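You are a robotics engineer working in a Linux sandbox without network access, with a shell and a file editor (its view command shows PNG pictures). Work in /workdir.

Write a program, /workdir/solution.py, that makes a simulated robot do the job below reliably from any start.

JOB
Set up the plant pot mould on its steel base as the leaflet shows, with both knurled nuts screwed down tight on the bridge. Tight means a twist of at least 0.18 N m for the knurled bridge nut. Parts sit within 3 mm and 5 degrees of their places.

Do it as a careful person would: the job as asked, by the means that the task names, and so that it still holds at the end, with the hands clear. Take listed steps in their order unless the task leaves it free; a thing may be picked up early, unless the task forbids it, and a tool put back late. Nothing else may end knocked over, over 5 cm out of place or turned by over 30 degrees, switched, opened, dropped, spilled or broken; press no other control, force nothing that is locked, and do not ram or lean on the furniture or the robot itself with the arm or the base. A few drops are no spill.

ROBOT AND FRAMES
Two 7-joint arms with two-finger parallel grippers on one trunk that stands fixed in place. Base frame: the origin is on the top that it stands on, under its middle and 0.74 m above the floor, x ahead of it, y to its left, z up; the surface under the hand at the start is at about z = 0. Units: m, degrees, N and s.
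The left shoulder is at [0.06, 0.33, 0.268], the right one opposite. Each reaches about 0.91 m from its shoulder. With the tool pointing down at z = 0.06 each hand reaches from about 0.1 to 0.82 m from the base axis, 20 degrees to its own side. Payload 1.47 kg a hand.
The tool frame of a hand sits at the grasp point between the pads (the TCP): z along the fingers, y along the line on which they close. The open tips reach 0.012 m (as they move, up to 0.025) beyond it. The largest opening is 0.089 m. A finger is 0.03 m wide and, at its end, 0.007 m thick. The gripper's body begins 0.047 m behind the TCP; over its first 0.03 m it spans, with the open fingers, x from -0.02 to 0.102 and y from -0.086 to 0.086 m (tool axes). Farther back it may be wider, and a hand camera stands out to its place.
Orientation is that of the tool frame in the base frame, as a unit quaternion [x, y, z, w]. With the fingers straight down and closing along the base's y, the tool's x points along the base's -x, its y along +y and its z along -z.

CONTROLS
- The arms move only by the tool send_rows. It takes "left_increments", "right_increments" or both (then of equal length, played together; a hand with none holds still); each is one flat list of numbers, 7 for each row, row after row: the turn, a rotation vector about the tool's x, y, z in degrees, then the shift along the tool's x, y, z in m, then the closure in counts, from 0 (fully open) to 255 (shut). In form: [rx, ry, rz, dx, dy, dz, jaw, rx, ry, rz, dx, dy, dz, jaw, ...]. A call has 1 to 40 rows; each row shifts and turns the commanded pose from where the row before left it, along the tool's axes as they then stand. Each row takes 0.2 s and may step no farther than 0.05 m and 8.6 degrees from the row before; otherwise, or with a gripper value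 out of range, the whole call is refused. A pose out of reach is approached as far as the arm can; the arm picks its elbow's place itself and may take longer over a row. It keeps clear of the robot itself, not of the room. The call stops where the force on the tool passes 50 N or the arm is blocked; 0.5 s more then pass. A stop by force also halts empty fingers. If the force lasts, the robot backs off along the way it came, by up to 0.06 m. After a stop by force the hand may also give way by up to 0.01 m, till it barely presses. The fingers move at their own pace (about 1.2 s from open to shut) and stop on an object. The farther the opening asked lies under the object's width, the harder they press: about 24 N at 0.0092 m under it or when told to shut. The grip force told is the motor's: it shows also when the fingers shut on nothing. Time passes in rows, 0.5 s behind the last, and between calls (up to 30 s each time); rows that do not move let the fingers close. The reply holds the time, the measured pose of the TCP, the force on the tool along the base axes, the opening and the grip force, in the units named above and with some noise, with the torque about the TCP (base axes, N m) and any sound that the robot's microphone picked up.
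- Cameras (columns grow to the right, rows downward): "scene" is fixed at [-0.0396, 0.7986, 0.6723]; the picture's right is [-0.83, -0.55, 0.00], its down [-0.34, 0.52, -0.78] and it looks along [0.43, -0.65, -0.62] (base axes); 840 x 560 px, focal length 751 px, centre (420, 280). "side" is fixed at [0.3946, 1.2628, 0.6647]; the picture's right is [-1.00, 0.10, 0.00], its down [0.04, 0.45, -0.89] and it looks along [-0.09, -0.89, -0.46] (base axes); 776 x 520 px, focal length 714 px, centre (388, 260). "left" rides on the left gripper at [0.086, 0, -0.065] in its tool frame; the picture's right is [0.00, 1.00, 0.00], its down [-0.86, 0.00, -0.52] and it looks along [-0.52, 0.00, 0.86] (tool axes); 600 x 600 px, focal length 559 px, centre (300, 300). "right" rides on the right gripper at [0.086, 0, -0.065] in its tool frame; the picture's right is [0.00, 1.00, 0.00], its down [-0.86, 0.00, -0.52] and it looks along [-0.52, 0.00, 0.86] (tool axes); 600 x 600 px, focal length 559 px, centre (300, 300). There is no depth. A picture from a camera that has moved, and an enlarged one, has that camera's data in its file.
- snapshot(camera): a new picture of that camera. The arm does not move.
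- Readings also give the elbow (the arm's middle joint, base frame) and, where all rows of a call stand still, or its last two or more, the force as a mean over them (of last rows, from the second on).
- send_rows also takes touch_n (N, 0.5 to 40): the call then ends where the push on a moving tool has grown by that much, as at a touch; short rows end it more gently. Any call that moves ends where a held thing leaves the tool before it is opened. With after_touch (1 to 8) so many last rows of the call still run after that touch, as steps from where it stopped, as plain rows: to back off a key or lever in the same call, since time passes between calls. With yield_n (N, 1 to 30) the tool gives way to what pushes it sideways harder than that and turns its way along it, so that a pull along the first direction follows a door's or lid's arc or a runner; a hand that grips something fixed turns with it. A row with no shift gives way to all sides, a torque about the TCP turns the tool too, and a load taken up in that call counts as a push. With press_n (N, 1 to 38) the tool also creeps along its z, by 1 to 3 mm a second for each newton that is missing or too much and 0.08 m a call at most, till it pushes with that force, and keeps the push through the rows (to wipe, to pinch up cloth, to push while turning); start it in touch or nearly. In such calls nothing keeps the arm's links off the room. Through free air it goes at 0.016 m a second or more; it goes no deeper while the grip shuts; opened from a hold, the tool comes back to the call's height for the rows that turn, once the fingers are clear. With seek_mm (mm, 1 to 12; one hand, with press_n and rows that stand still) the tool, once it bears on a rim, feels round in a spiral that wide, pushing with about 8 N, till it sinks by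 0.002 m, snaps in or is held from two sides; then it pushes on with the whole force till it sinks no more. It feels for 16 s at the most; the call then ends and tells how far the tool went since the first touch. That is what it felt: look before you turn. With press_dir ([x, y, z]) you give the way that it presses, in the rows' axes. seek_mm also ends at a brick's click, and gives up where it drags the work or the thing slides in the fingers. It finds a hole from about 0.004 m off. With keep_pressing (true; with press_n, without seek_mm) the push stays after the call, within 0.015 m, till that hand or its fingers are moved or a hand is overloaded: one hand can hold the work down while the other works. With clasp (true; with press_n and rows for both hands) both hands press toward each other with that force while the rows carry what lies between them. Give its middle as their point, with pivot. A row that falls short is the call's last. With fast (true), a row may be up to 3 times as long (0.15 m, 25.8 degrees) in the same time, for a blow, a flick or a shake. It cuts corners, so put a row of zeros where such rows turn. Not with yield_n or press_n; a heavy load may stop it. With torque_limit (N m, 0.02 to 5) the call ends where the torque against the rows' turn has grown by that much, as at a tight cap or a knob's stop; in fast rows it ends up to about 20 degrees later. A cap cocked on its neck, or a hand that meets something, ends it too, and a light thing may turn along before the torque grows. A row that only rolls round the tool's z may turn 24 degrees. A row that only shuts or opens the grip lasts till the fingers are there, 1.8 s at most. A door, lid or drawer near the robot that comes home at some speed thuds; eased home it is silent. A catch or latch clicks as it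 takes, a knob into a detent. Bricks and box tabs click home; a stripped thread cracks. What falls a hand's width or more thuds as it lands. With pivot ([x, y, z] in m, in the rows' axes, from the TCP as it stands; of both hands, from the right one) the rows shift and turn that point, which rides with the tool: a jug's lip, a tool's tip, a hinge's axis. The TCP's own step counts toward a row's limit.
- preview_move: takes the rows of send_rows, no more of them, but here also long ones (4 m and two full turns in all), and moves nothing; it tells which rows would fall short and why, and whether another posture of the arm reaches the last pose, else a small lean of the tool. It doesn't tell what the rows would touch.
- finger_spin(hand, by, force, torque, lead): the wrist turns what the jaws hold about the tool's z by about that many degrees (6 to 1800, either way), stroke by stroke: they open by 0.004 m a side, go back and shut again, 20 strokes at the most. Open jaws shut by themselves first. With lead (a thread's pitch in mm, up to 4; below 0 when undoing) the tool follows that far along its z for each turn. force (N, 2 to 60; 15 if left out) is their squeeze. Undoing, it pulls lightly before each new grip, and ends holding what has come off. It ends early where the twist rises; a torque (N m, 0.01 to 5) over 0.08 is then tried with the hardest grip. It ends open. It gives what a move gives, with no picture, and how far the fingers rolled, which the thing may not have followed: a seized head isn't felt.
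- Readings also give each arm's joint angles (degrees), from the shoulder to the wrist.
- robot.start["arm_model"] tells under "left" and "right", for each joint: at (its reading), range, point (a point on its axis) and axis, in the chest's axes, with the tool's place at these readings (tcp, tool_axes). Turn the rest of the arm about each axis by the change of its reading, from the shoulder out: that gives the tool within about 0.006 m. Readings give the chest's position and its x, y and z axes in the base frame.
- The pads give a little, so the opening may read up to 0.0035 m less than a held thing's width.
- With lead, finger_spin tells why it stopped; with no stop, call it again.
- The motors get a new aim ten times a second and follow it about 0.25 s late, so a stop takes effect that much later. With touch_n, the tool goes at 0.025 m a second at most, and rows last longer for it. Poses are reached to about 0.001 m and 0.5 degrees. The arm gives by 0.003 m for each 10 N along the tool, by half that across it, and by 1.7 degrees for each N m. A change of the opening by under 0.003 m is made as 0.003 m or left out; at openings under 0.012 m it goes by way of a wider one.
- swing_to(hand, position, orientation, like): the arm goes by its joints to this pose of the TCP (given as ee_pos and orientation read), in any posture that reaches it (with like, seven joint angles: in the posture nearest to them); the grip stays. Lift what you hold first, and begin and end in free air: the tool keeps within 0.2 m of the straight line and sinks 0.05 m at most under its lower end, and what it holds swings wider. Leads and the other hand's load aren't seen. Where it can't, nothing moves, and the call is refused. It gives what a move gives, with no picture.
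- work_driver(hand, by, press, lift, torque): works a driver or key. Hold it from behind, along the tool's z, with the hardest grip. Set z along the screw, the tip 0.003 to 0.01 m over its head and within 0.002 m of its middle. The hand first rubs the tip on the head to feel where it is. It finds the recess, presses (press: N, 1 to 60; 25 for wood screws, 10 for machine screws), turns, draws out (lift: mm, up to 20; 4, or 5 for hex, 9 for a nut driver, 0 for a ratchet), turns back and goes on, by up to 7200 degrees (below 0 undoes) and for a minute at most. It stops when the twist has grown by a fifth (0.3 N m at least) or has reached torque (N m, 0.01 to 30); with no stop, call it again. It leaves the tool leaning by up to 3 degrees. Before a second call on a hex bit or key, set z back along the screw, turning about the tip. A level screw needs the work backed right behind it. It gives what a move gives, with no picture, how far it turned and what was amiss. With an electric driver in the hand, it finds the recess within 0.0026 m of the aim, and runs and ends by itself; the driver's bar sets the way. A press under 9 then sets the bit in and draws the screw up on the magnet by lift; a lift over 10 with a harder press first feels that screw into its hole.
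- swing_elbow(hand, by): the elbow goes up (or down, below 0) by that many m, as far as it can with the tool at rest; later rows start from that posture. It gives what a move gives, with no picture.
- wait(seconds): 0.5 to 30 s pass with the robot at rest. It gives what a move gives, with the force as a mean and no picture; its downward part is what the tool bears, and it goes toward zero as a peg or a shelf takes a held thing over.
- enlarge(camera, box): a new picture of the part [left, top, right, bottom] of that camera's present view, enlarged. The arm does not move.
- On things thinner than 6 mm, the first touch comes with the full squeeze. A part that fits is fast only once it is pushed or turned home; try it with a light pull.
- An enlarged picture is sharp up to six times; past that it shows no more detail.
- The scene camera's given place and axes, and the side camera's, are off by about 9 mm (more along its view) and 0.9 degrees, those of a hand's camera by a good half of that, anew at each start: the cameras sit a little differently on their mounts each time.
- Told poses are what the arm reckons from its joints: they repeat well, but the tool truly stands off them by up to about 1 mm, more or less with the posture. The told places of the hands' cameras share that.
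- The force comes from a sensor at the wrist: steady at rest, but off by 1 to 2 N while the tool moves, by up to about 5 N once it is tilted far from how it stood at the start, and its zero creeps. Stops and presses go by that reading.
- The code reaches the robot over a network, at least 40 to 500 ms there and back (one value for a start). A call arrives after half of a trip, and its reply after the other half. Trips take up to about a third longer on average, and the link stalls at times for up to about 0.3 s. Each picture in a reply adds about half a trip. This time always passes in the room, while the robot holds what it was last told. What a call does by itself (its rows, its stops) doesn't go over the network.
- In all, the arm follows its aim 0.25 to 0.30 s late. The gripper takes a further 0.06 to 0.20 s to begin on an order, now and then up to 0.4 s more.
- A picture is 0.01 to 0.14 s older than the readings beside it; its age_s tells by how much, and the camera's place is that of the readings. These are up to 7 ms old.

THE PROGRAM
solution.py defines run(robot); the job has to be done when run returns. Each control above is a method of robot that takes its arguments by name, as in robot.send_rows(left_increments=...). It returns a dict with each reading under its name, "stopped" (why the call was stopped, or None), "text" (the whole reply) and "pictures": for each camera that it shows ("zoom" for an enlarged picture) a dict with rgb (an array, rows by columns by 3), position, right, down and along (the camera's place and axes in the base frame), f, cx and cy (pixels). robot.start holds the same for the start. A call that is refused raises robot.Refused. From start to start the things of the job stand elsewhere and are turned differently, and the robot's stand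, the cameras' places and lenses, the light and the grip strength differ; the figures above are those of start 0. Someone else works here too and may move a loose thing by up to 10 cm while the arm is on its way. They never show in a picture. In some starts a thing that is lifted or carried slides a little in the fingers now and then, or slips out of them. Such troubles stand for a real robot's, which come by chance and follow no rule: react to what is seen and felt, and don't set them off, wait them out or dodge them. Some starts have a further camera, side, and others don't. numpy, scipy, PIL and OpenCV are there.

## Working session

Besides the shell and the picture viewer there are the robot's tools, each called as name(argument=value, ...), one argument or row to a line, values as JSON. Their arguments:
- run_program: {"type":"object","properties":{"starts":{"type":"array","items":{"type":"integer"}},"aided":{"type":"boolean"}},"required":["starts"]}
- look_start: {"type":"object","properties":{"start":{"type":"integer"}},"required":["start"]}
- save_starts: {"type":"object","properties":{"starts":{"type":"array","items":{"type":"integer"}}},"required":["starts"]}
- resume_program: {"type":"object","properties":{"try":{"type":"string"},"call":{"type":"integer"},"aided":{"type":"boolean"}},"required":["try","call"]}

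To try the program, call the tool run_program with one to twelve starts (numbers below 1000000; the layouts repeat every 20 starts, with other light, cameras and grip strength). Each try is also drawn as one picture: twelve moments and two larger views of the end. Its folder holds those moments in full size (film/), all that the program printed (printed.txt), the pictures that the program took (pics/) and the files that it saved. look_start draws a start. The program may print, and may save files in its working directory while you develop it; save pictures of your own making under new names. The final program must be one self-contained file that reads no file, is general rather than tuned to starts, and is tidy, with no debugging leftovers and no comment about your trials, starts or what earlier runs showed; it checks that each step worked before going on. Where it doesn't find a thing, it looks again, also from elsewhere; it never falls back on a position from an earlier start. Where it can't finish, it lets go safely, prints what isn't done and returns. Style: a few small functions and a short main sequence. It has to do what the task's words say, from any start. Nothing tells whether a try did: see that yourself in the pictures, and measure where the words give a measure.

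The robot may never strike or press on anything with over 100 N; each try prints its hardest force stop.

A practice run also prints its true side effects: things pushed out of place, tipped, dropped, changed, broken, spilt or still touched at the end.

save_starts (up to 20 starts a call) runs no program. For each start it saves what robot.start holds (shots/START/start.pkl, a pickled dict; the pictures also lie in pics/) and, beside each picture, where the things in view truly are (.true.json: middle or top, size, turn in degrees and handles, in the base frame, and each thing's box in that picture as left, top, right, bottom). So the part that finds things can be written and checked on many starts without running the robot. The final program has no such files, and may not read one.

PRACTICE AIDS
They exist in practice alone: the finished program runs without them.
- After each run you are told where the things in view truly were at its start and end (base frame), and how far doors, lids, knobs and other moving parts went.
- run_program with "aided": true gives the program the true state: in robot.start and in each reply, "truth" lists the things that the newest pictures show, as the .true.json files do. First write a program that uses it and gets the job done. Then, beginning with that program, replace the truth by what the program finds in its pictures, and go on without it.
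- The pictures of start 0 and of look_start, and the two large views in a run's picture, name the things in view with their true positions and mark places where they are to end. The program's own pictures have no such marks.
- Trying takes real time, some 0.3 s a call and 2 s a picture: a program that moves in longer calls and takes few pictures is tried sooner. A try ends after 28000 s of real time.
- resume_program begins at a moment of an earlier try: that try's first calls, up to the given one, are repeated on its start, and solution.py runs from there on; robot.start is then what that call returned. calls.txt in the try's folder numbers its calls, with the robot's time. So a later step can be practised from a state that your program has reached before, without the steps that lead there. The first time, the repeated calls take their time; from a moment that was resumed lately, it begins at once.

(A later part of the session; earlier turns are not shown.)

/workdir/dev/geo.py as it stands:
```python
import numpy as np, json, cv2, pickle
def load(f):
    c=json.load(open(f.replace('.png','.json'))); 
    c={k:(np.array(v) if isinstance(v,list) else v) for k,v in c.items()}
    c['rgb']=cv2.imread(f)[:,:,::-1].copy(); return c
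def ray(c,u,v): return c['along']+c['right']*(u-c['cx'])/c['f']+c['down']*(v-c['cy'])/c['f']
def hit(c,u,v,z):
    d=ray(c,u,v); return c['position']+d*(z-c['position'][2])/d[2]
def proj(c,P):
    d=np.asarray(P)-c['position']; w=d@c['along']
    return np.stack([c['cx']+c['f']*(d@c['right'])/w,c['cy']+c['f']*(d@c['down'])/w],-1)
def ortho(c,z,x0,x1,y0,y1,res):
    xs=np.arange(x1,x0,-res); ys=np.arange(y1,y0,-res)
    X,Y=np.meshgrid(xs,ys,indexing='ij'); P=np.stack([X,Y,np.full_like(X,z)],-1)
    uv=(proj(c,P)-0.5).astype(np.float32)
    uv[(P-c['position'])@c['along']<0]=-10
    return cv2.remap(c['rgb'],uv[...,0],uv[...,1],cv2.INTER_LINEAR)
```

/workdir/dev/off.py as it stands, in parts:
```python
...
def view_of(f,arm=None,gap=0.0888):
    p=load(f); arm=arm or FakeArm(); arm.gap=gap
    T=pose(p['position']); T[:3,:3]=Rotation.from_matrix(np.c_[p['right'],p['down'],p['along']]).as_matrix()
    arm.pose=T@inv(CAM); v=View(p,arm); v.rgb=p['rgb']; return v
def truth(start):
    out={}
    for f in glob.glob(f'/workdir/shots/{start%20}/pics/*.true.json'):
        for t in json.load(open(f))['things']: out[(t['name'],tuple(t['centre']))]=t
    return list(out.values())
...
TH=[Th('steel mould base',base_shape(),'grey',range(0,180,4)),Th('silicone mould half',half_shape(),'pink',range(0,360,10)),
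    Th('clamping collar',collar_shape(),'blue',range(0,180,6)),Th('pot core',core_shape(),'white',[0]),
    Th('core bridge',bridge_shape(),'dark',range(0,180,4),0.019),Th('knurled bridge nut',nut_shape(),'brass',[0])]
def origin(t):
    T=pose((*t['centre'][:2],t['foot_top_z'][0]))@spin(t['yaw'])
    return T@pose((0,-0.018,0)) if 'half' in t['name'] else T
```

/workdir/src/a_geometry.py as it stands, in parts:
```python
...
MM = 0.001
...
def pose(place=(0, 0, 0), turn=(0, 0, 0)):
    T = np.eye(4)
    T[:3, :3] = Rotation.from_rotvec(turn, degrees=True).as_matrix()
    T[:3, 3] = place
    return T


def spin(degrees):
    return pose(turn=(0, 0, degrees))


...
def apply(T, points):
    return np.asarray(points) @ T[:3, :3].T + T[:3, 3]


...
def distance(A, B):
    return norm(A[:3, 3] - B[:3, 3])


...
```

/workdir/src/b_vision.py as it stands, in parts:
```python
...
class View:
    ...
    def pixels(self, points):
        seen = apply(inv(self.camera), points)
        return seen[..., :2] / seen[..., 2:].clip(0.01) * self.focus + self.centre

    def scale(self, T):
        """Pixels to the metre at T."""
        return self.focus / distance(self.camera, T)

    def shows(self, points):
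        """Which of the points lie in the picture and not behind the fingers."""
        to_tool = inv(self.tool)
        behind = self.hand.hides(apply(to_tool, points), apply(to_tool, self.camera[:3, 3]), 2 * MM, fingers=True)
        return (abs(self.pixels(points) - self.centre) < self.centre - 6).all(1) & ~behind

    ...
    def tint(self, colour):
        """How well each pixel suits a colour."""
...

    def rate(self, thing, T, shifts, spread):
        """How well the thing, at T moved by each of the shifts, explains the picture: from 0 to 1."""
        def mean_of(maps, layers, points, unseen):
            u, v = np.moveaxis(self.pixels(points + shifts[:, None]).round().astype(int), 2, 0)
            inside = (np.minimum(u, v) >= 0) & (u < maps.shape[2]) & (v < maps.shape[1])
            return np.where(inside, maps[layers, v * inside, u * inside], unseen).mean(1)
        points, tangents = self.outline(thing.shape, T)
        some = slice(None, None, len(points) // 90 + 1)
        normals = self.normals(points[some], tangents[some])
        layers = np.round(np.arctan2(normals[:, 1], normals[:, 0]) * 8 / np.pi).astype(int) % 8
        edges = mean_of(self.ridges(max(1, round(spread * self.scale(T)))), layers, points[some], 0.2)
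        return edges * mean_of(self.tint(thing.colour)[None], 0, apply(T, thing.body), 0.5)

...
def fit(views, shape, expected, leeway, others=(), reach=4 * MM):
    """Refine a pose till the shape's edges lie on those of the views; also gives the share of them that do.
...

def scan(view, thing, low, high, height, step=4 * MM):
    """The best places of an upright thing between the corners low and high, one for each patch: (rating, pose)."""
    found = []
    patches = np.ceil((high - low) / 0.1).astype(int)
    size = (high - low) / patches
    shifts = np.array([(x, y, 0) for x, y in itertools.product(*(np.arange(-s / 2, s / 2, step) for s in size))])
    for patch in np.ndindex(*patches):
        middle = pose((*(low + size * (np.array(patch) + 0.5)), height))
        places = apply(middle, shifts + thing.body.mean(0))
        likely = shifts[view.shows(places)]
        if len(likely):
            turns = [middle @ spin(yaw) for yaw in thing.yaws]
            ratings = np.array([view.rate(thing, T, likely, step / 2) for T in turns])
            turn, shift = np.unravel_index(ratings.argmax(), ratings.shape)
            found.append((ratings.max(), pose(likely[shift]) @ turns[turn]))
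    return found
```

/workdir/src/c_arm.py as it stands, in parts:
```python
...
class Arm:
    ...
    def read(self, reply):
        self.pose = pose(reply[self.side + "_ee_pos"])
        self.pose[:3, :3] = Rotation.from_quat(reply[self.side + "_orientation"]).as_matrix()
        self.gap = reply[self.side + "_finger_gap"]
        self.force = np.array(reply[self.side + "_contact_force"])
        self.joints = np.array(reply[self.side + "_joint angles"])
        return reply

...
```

View /workdir/dev/a.png

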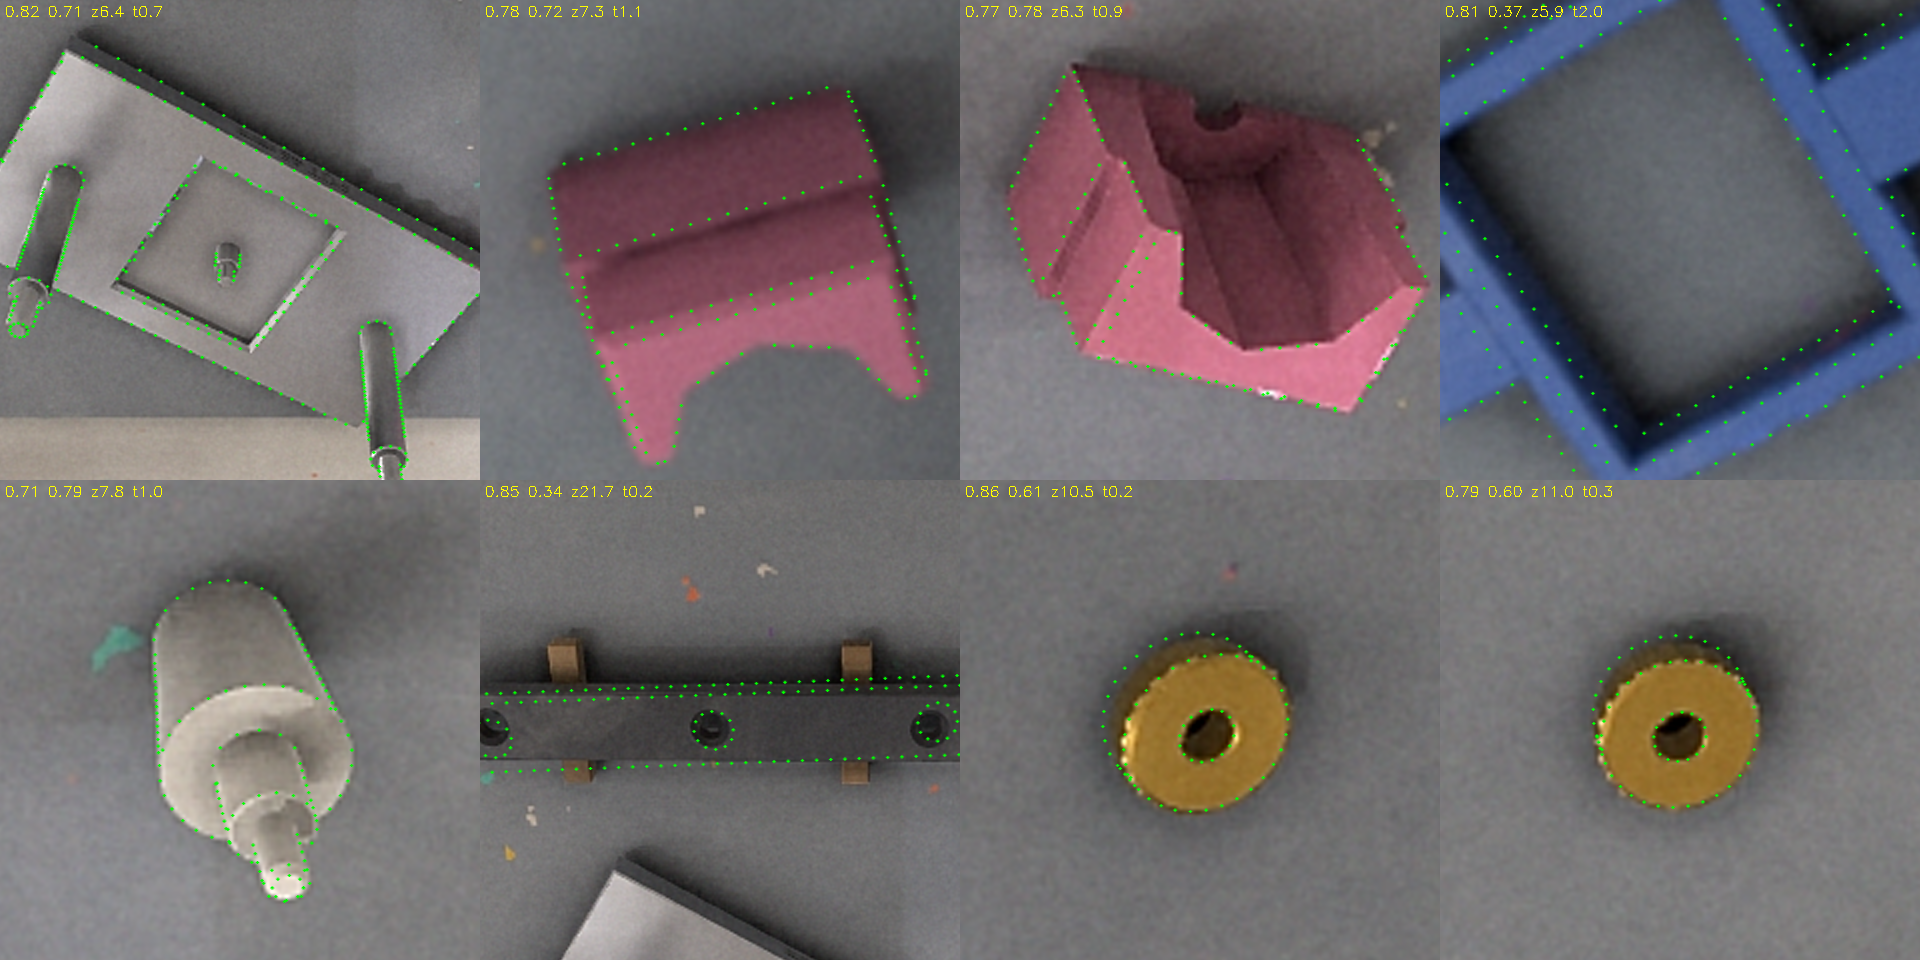

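```bash
cd /workdir && python3 - <<'E'
s=open('src/b_vision.py').read()
i=s.index('def scan(')
s=s[:i]+'''def grid(reach, step, axes=np.eye(3)[:2]):
    """Shifts along two axes, up to reach either way."""
    ticks = [np.arange(-r, r + step / 2, step) for r in np.broadcast_to(reach, 2)]
    return np.array(list(itertools.product(*ticks))) @ axes


def best_of(view, thing, poses, shifts, step):
    """The best rating of these poses under these shifts, and its pose."""
    ratings = np.array([view.rate(thing, T, shifts, step / 2) for T in poses])
    turn, shift = np.unravel_index(ratings.argmax(), ratings.shape)
    return ratings.max(), pose(shifts[shift]) @ poses[turn]


def scan(view, thing, middle, reach, step=5 * MM):
    """Where an upright thing may stand within reach of a point: (rating, pose), the best first."""
    patches = np.ceil(np.broadcast_to(reach, 2) / 0.05).astype(int)
    shifts, found = grid(reach / patches, step), []
    for patch in np.ndindex(*patches):
        T = pose(middle + np.r_[reach * ((2 * np.array(patch) + 1) / patches - 1), 0])
        places = apply(T, shifts + (0, 0, thing.body[:, 2].mean()))
        likely = shifts[view.shows(places) & view.near(thing.colour, places)]
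        if len(likely):
            found.append(best_of(view, thing, [T @ spin(yaw) for yaw in thing.yaws], likely, step))
    return sorted(found, key=lambda f: -f[0])


def sharpen(view, thing, T):
    """The best pose close to T, in steps of a millimetre."""
    turns = np.linspace(-0.75, 0.75, 7) * thing.yaws[1] if len(thing.yaws) > 1 else [0]
    return best_of(view, thing, [T @ spin(turn) for turn in turns], grid(6 * MM, MM), MM)[1]
'''
s=s.replace('''    def rate(self''','''    def near(self, colour, points):
        """Which of the points have the colour around them in the picture."""
        size = round(0.07 * self.scale(pose(points.mean(0))))
        around = cv2.blur(self.tint(colour).astype(np.float32), (size, size))
        return cv2.remap(around, self.pixels(points)[None].astype(np.float32), None, cv2.INTER_NEAREST)[0] > 0.05

    def rate(self''')
open('src/b_vision.py','w').write(s)
E
cd dev && cat > t1.py <<'E'
from off import *
for st in map(int,sys.argv[1:]):
    vs=[view_of(f) for f in sorted(glob.glob(f'/workdir/runs/007_start{st}/pics/0*.png')) if '/000_' not in f]
    tr=truth(st); by=[t for t in tr if 'board' in t['name']][0]['centre'][1]
    for th in TH:
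        t0=time.time(); c=[]
        for i,v in enumerate(vs):
            c+=[(r,T,i) for r,T in scan(v,th,np.array([0.34,by,th.z]),np.array([0.18,0.41]))]
        c.sort(key=lambda a:-a[0]); out=[]; keep=[]
        for r,T,i in c:
            if all(distance(T,K)>0.06 for K in keep):
                keep.append(T)
                F,q=fit([vs[i]],th.shape,sharpen(vs[i],th,T),[.01,.01,.004,1,1,10],reach=2*MM)
                d=min(norm(origin(t)[:2,3]-F[:2,3]) for t in tr if t['name']==th.name)
                out.append(f'{r:.2f}/{q:.2f} v{i} {d*1000:4.0f}')
                if len(keep)==3: break
        print(st,th.name[-6:],' | '.join(out),f'{time.time()-t0:.1f}s')
E
(python3 t1.py 0 1 2 3 4 5 > o1.txt & python3 t1.py 6 7 8 9 10 11 > o2.txt; wait); cat o1.txt o2.txt | sort -k2,3 -s
```

```text
4 bridge 0.83/0.81 v3    1 | 0.43/0.55 v3   74 | 0.43/0.32 v3  167 4.4s
9 bridge 0.83/0.85 v3    6 | 0.39/0.26 v0  179 | 0.38/0.29 v0  283 4.1s
2 bridge 0.84/0.75 v3    9 | 0.39/0.17 v1  222 | 0.35/0.28 v2  408 4.5s
1 bridge 0.85/0.84 v2    8 | 0.47/0.19 v2  153 | 0.33/0.27 v0  250 4.5s
8 bridge 0.85/0.90 v3    7 | 0.45/0.43 v3  207 | 0.44/0.25 v0  222 4.3s
11 bridge 0.86/0.83 v3   10 | 0.54/0.49 v2  175 | 0.40/0.42 v1  282 4.2s
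10 bridge 0.87/0.86 v2   10 | 0.38/0.27 v3  237 | 0.26/0.21 v1  131 4.3s
5 bridge 0.87/0.90 v3    5 | 0.59/0.51 v1  277 | 0.49/0.17 v2  152 4.4s
7 bridge 0.88/0.69 v2    2 | 0.38/0.21 v0  303 | 0.36/0.15 v3  133 5.1s
6 bridge 0.88/0.80 v3    5 | 0.53/0.29 v2  178 | 0.38/0.40 v0  254 3.9s
3 bridge 0.88/0.87 v3    9 | 0.54/0.34 v1  157 | 0.40/0.26 v0  197 4.4s
0 bridge 0.88/0.90 v2    4 | 0.44/0.25 v3  104 | 0.39/0.31 v1  249 4.3s
6 collar 0.75/0.65 v0    5 | 0.11/0.17 v3   63 | 0.11/0.10 v3   66 0.6s
10 collar 0.75/0.66 v0    9 | 0.07/0.11 v3   64 0.6s
4 collar 0.77/0.35 v0    2 | 0.08/0.22 v3   79 | 0.07/0.15 v0   78 0.7s
0 collar 0.78/0.53 v0    6 | 0.09/0.15 v3   74 0.5s
5 collar 0.79/0.65 v0    4 | 0.05/0.06 v0   69 | 0.04/0.08 v3   76 0.7s
2 collar 0.80/0.58 v0    8 | 0.12/0.18 v0   65 | 0.11/0.14 v0   82 0.7s
11 collar 0.82/0.56 v0    9 | 0.10/0.11 v0   60 | 0.09/0.18 v3   84 0.7s
3 collar 0.85/0.70 v0    8 | 0.09/0.16 v3   68 | 0.04/0.08 v3   85 0.8s
1 collar 0.85/0.71 v0    7 | 0.07/0.15 v3   75 | 0.06/0.16 v3   83 0.8s
9 collar 0.87/0.57 v0    7 | 0.09/0.12 v3   63 | 0.09/0.15 v3   92 0.7s
7 collar 0.88/0.64 v0    3 | 0.09/0.13 v0   77 0.9s
8 collar 0.90/0.80 v0    7 | 0.10/0.14 v0   77 | 0.06/0.14 v0   77 0.6s
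0 d base 0.88/0.83 v2    4 | 0.56/0.41 v3   70 | 0.54/0.39 v2  182 12.1s
1 d base 0.88/0.84 v3    7 | 0.47/0.18 v3   71 | 0.47/0.21 v2   93 12.4s
2 d base 0.85/0.73 v3   10 | 0.46/0.18 v3  263 | 0.43/0.28 v3  145 13.3s
3 d base 0.82/0.86 v3    8 | 0.47/0.35 v3  152 | 0.44/0.25 v1   71 13.6s
4 d base 0.85/0.64 v2    6 | 0.47/0.18 v0   67 | 0.45/0.21 v1  111 13.5s
5 d base 0.84/0.83 v3    5 | 0.53/0.22 v1  111 | 0.48/0.24 v2  104 13.4s
6 d base 0.84/0.74 v3    4 | 0.47/0.30 v3  133 | 0.46/0.19 v3  255 12.1s
7 d base 0.80/0.51 v2    4 | 0.48/0.24 v2  195 | 0.43/0.21 v1  117 12.7s
8 d base 0.87/0.77 v2    7 | 0.45/0.29 v3  267 | 0.44/0.23 v2  142 13.7s
9 d base 0.85/0.84 v3    7 | 0.48/0.21 v3  280 | 0.47/0.34 v3  285 12.9s
10 d base 0.88/0.78 v3    7 | 0.48/0.30 v3  130 | 0.45/0.25 v3  218 13.4s
11 d base 0.85/0.75 v3   10 | 0.50/0.24 v2   67 | 0.46/0.25 v3  247 13.2s
0 d half 0.82/0.85 v1    3 | 0.81/0.72 v0    5 | 0.21/0.26 v2   53 1.6s
1 d half 0.80/0.79 v3    7 | 0.79/0.81 v1    7 | 0.23/0.16 v1   69 1.6s
2 d half 0.82/0.80 v3    9 | 0.79/0.67 v1    6 | 0.23/0.15 v1   55 1.5s
3 d half 0.81/0.82 v1    3 | 0.81/0.80 v3    8 | 0.22/0.31 v3   76 1.5s
4 d half 0.80/0.81 v1    5 | 0.73/0.78 v0    2 | 0.22/0.17 v1   63 1.6s
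5 d half 0.80/0.76 v2   16 | 0.79/0.84 v0    5 | 0.21/0.22 v0   78 1.6s
6 d half 0.81/0.77 v0    5 | 0.81/0.78 v2    4 | 0.20/0.13 v1   66 1.8s
7 d half 0.83/0.79 v3    4 | 0.76/0.85 v1    4 | 0.20/0.25 v3   73 1.5s
8 d half 0.85/0.78 v0    8 | 0.80/0.81 v1    6 | 0.12/0.16 v1   72 1.6s
9 d half 0.86/0.81 v0    6 | 0.82/0.83 v2    2 | 0.23/0.24 v2   64 1.7s
10 d half 0.82/0.80 v1   10 | 0.81/0.79 v0    7 | 0.22/0.19 v2   54 1.9s
11 d half 0.80/0.87 v2    8 | 0.76/0.79 v0   10 | 0.20/0.20 v0   73 1.7s
0 ge nut 0.88/0.63 v1    2 | 0.74/0.59 v1    4 | 0.12/0.39 v1  132 0.2s
1 ge nut 0.80/0.61 v2    8 | 0.78/0.72 v2   12 | 0.12/0.21 v3  158 0.3s
2 ge nut 0.87/0.59 v1    4 | 0.80/0.61 v2    5 | 0.17/0.31 v0  188 0.2s
3 ge nut 0.88/0.63 v2    4 | 0.79/0.64 v2    3 | 0.10/0.32 v1  139 0.4s
4 ge nut 0.76/0.54 v1    6 | 0.75/0.60 v1    3 | 0.08/0.29 v3  171 0.3s
5 ge nut 0.85/0.56 v2   13 | 0.67/0.52 v2   11 | 0.13/0.29 v1  125 0.3s
6 ge nut 0.91/0.52 v2    2 | 0.83/0.49 v1    2 | 0.11/0.35 v3  119 0.2s
7 ge nut 0.92/0.63 v2    5 | 0.74/0.58 v1    6 | 0.11/0.29 v3  118 0.3s
8 ge nut 0.85/0.43 v2    7 | 0.85/0.47 v1    8 | 0.13/0.46 v2  214 0.3s
9 ge nut 0.85/0.59 v3    6 | 0.76/0.60 v1    3 | 0.13/0.35 v3   96 0.3s
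10 ge nut 0.75/0.56 v1    9 | 0.73/0.51 v1   10 | 0.11/0.39 v2  182 0.2s
11 ge nut 0.91/0.65 v1    7 | 0.83/0.58 v2    6 | 0.09/0.27 v3  114 0.3s
0 t core 0.75/0.79 v1    3 | 0.60/0.41 v1  228 | 0.46/0.32 v2  304 0.4s
1 t core 0.70/0.79 v1    7 | 0.60/0.25 v1  314 | 0.48/0.26 v2  428 0.4s
2 t core 0.77/0.87 v2    5 | 0.51/0.22 v3  244 | 0.34/0.21 v3  469 0.5s
3 t core 0.71/0.85 v1    3 | 0.45/0.20 v1  314 | 0.39/0.17 v1  315 0.4s
4 t core 0.73/0.82 v1    5 | 0.44/0.22 v2  401 | 0.42/0.24 v0  487 0.5s
5 t core 0.64/0.75 v1   15 | 0.48/0.31 v2  384 | 0.45/0.23 v3  507 0.4s
6 t core 0.68/0.79 v1    3 | 0.47/0.20 v0  448 | 0.41/0.18 v3  383 0.4s
7 t core 0.70/0.83 v1    4 | 0.49/0.17 v1  292 | 0.41/0.23 v3  370 0.4s
8 t core 0.69/0.83 v2    7 | 0.51/0.35 v2  327 | 0.44/0.27 v3  360 0.5s
9 t core 0.66/0.86 v1    1 | 0.53/0.18 v2  410 | 0.53/0.29 v3  476 0.5s
10 t core 0.64/0.77 v1   10 | 0.46/0.17 v1  235 | 0.45/0.26 v3  230 0.5s
11 t core 0.65/0.84 v1    8 | 0.50/0.21 v0  376 | 0.48/0.19 v2  289 0.5s
```

```bash
cd /workdir && python3 - <<'E'
import sys; sys.path.insert(0,'dev')
from off import *
for st in range(20):
    tr=truth(st); g=lambda n:[t for t in tr if n in t['name']]
    b=g('steel')[0]; x,y=b['centre'][:2]
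    print(st,'board',g('board')[0]['centre'],g('board')[0]['yaw'],'base',x,y,b['yaw'],b['tilt'],'rl %.3f'%np.hypot(x-.06,y-.33),'halves',[t['yaw'] for t in g('half')],'nuts',[t['centre'][:2] for t in g('nut')],'core',g('pot core')[0]['centre'][:2])
E
grep -n -i "spin\|stroke\|rolled\|joint" runs/006_start18/printed.txt | cut -c1-260 | tail -30; tail -30 runs/006_start18/calls.txt
```

```text
0 board [0.339, 0.116, 0.01] -90.0 base 0.275 0.098 58.0 0 rl 0.316 halves [-70.0, 75.0] nuts [[0.435, -0.072], [0.406, -0.202]] core [0.311, -0.212]
1 board [0.339, 0.116, 0.01] -90.0 base 0.222 0.116 -123.0 0 rl 0.268 halves [-70.0, 75.0] nuts [[0.473, 0.222], [0.312, -0.142]] core [0.405, -0.199]
2 board [0.339, 0.166, 0.01] -90.0 base 0.205 0.112 3.0 1 rl 0.262 halves [-70.0, 75.0] nuts [[0.477, 0.019], [0.492, -0.142]] core [0.42, -0.063]
3 board [0.339, 0.116, 0.01] -90.0 base 0.255 0.102 25.0 0 rl 0.300 halves [-70.0, 75.0] nuts [[0.457, -0.08], [0.319, -0.146]] core [0.39, -0.226]
4 board [0.339, 0.116, 0.01] -90.0 base 0.189 0.138 -80.0 0 rl 0.231 halves [-70.0, 75.0] nuts [[0.472, -0.101], [0.314, -0.242]] core [0.431, -0.19]
5 board [0.339, 0.116, 0.01] -90.0 base 0.217 0.148 80.0 0 rl 0.240 halves [-70.0, 75.0] nuts [[0.345, -0.019], [0.46, -0.113]] core [0.343, -0.223]
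6 board [0.339, 0.116, 0.01] -90.0 base 0.211 0.139 -137.0 0 rl 0.243 halves [-70.0, 75.0] nuts [[0.49, -0.039], [0.426, -0.185]] core [0.505, -0.149]
7 board [0.339, 0.016, 0.01] -90.0 base 0.269 0.017 -69.0 0 rl 0.376 halves [-70.0, 75.0] nuts [[0.492, -0.043], [0.436, -0.292]] core [0.359, -0.292]
8 board [0.339, 0.116, 0.01] -90.0 base 0.198 0.185 5.0 1 rl 0.200 halves [-70.0, 75.0] nuts [[0.372, -0.037], [0.314, -0.205]] core [0.377, -0.116]
9 board [0.339, 0.116, 0.01] -90.0 base 0.18 0.165 4.0 1 rl 0.204 halves [-70.0, 75.0] nuts [[0.35, 0.04], [0.466, -0.185]] core [0.375, -0.246]
10 board [0.339, 0.116, 0.01] -90.0 base 0.247 0.052 4.0 0 rl 0.335 halves [-70.0, 75.0] nuts [[0.415, -0.017], [0.504, -0.191]] core [0.399, -0.128]
11 board [0.341, 0.141, 0.01] -90.0 base 0.218 0.166 36.0 0 rl 0.228 halves [-70.0, 75.0] nuts [[0.448, -0.031], [0.507, -0.145]] core [0.33, -0.138]
12 board [0.339, 0.116, 0.01] -90.0 base 0.249 0.145 76.0 0 rl 0.264 halves [-70.0, 75.0] nuts [[0.374, -0.057], [0.397, -0.213]] core [0.47, -0.153]
13 board [0.339, 0.156, 0.01] -90.0 base 0.241 0.103 -160.0 0 rl 0.290 halves [-70.0, 75.0] nuts [[0.383, 0.146], [0.426, -0.177]] core [0.336, -0.18]
14 board [0.339, 0.116, 0.01] -90.0 base 0.199 0.165 -19.0 1 rl 0.216 halves [-70.0, 75.0] nuts [[0.486, 0.057], [0.49, -0.125]] core [0.368, -0.24]
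15 board [0.339, 0.066, 0.01] -90.0 base 0.201 0.065 84.0 0 rl 0.300 halves [-70.0, 75.0] nuts [[0.474, 0.145], [0.368, -0.169]] core [0.305, -0.256]
16 board [0.339, 0.116, 0.01] -90.0 base 0.266 0.172 166.0 0 rl 0.260 halves [-70.0, 75.0] nuts [[0.475, -0.038], [0.329, -0.181]] core [0.39, -0.215]
17 board [0.339, 0.116, 0.01] -90.0 base 0.277 0.048 -4.0 0 rl 0.356 halves [-70.0, 75.0] nuts [[0.496, 0.244], [0.308, -0.216]] core [0.44, -0.209]
18 board [0.339, 0.116, 0.01] -90.0 base 0.179 0.242 91.0 3 rl 0.148 halves [-70.0, 75.0] nuts [[0.378, -0.027], [0.333, 0.026]] core [0.329, -0.185]
19 board [0.339, 0.116, 0.01] -90.0 base 0.263 0.12 -171.0 0 rl 0.292 halves [-70.0, 75.0] nuts [[0.453, -0.031], [0.479, -0.16]] core [0.389, -0.232]
26:    ["right joints allow a turn about the tool's z of: [100.0, -290.0]"] [0.1792, 0.1664, 0.0888] [0.2, 0.4, 0.1] [0.13, -0.01, 0.0] 0.014 27.7 79.7 31.1
28:    ["right joints allow a turn about the tool's z of: [100.0, -290.0]"] [0.1807, 0.151, 0.0889] [-1.6, 11.0, 0.1] [0.37, -0.02, -0.05] 0.014 27.3 77.6 33.0
30:    ["right joints allow a turn about the tool's z of: [100.0, -290.0]"] [0.1835, 0.1328, 0.0894] [-1.4, 12.7, 0.1] [0.22, 0.02, 0.02] 0.014 27.8 77.4 34.8
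32:    ["right joints allow a turn about the tool's z of: [100.0, -290.0]"] [0.1863, 0.1113, 0.0899] [-1.2, 10.2, 0.0] [0.2, 0.06, 0.0] 0.014 28.1 76.0 36.5
34:    ["right joints allow a turn about the tool's z of: [100.0, -250.0]"] [0.1895, 0.0921, 0.0902] [-1.3, 10.1, 0.0] [0.34, 0.03, -0.01] 0.014 27.8 74.1 38.3
36:    ["right joints allow a turn about the tool's z of: [100.0, -250.0]"] [0.193, 0.0705, 0.0911] [-1.0, 8.8, -3.8] [0.31, 0.04, -0.05] 0.014 27.8 72.7 40.0
39:    ["right joints allow a turn about the tool's z of: [100.0, -240.0]"] [0.1998, 0.07, 0.0909] [-16.1, 5.6, 0.7] [0.28, 0.28, -0.1] 0.0135 27.6 70.3 41.9
41:    ["right joints allow a turn about the tool's z of: [100.0, -240.0]"] [0.215, 0.0691, 0.0912] [-15.2, 2.2, 3.7] [0.13, 0.36, 0.0] 0.0135 28.3 69.4 43.2
43:    ["right joints allow a turn about the tool's z of: [110.0, -240.0]"] [0.2314, 0.0683, 0.0899] [-11.8, 2.8, 0.2] [0.12, 0.3, 0.06] 0.014 27.7 67.6 44.6
49:    ["right joints allow a turn about the tool's z of: [140.0, -260.0]"] [0.3778, -0.0271, 0.036] [-0.2, -0.4, 0.5] [0.06, -0.02, 0.0] 0.0275 28.0 43.5 58.0
54:    ["right joints allow a turn about the tool's z of: [100.0, -240.0]", "stopped in row 8 (right hand): the force on the tool changed by as much as was asked; the commanded pose now lies on the row's line, as far along as the tool got"] [0.2207, 0.0682, 0.
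55:    ["right joints allow a turn about the tool's z of: [100.0, -240.0]", 'the right tool went since the first touch: [0.0004, -0.0008, -0.0002]'] [0.221, 0.0674, 0.1428] [-1.8, 10.2, 0.1] [0.28, 0.03, -0.01] 0.0272 27.5 66.2 83.0
56:    ['fingers rolled: 360.0', 'strokes: 3'] [0.22, 0.0673, 0.1411] [0.1, -0.6, 0.3] [0.1, 0.03, 0.0] 0.0415 0.0 65.3 111.2
58:    ['fingers rolled: 720.0', 'strokes: 6'] [0.2206, 0.0672, 0.1392] [0.1, -0.4, 0.2] [0.07, 0.03, 0.0] 0.0415 0.0 64.8 164.1
60:    ['fingers rolled: 759.0', 'strokes: 7', 'stopped: the twist at the wrist rose to the torque asked for'] [0.2204, 0.0673, 0.1356] [0.1, -0.5, 0.2] [0.09, 0.02, 0.0] 0.0408 0.1 71.7 225.8
35 40.0 s send_rows
36 40.2 s snapshot
37 41.9 s send_rows
38 43.2 s send_rows
39 44.6 s send_rows
40 46.3 s send_rows
41 48.3 s send_rows
42 48.5 s snapshot
43 50.8 s swing_to
44 52.9 s send_rows
45 54.5 s send_rows
46 56.2 s send_rows
47 56.4 s snapshot
48 58.0 s send_rows
49 58.2 s snapshot
50 60.1 s send_rows
51 61.7 s swing_to
52 62.8 s send_rows
53 63.0 s snapshot
54 65.4 s send_rows
55 65.6 s snapshot
56 83.0 s send_rows
57 83.2 s snapshot
58 111.2 s finger_spin
59 111.5 s snapshot
60 164.1 s finger_spin
61 164.3 s snapshot
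62 225.8 s finger_spin
63 226.0 s snapshot
64 227.2 s send_rows
```

```bash
cd /workdir && python3 - <<'E'
import sys; sys.path.insert(0,'dev')
from off import *
import geo
for st in (0,2,7,11):
    tr=truth(st); g=lambda n:[t for t in tr if n in t['name']]
    print(g('leaflet')[0],g('board')[0]['size'],g('core bridge')[0]['centre'])
f='runs/007_start0/pics/007_right.png'
c=load(f); im=geo.ortho(c,0.019,0.38,0.48,0.0,0.23,0.0002)[:,:,::-1].copy()
cv2.imwrite('dev/a.png',im)
E
```

```text
{'name': 'pot mould leaflet', 'centre': [0.624, 0.116, 0.133], 'size': [0.42, 0.193, 0.265], 'yaw': -90.0, 'tilt': 0, 'foot_top_z': [0.0, 0.265], 'box': [68, 290, 600, 600]} [0.8, 0.34, 0.019] [0.429, 0.116, 0.025]
{'name': 'pot mould leaflet', 'centre': [0.629, 0.18, 0.133], 'size': [0.42, 0.193, 0.265], 'yaw': -91.0, 'tilt': 0, 'foot_top_z': [0.0, 0.265], 'box': [0, 259, 537, 600]} [0.8, 0.34, 0.019] [0.429, 0.166, 0.025]
{'name': 'pot mould leaflet', 'centre': [0.625, 0.137, 0.133], 'size': [0.42, 0.193, 0.265], 'yaw': -90.0, 'tilt': 0, 'foot_top_z': [0.0, 0.265], 'box': [100, 285, 600, 600]} [0.8, 0.34, 0.019] [0.429, 0.016, 0.025]
{'name': 'pot mould leaflet', 'centre': [0.627, 0.149, 0.133], 'size': [0.42, 0.193, 0.265], 'yaw': -90.0, 'tilt': 0, 'foot_top_z': [0.0, 0.265], 'box': [0, 291, 578, 600]} [0.8, 0.34, 0.019] [0.431, 0.142, 0.025]
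```

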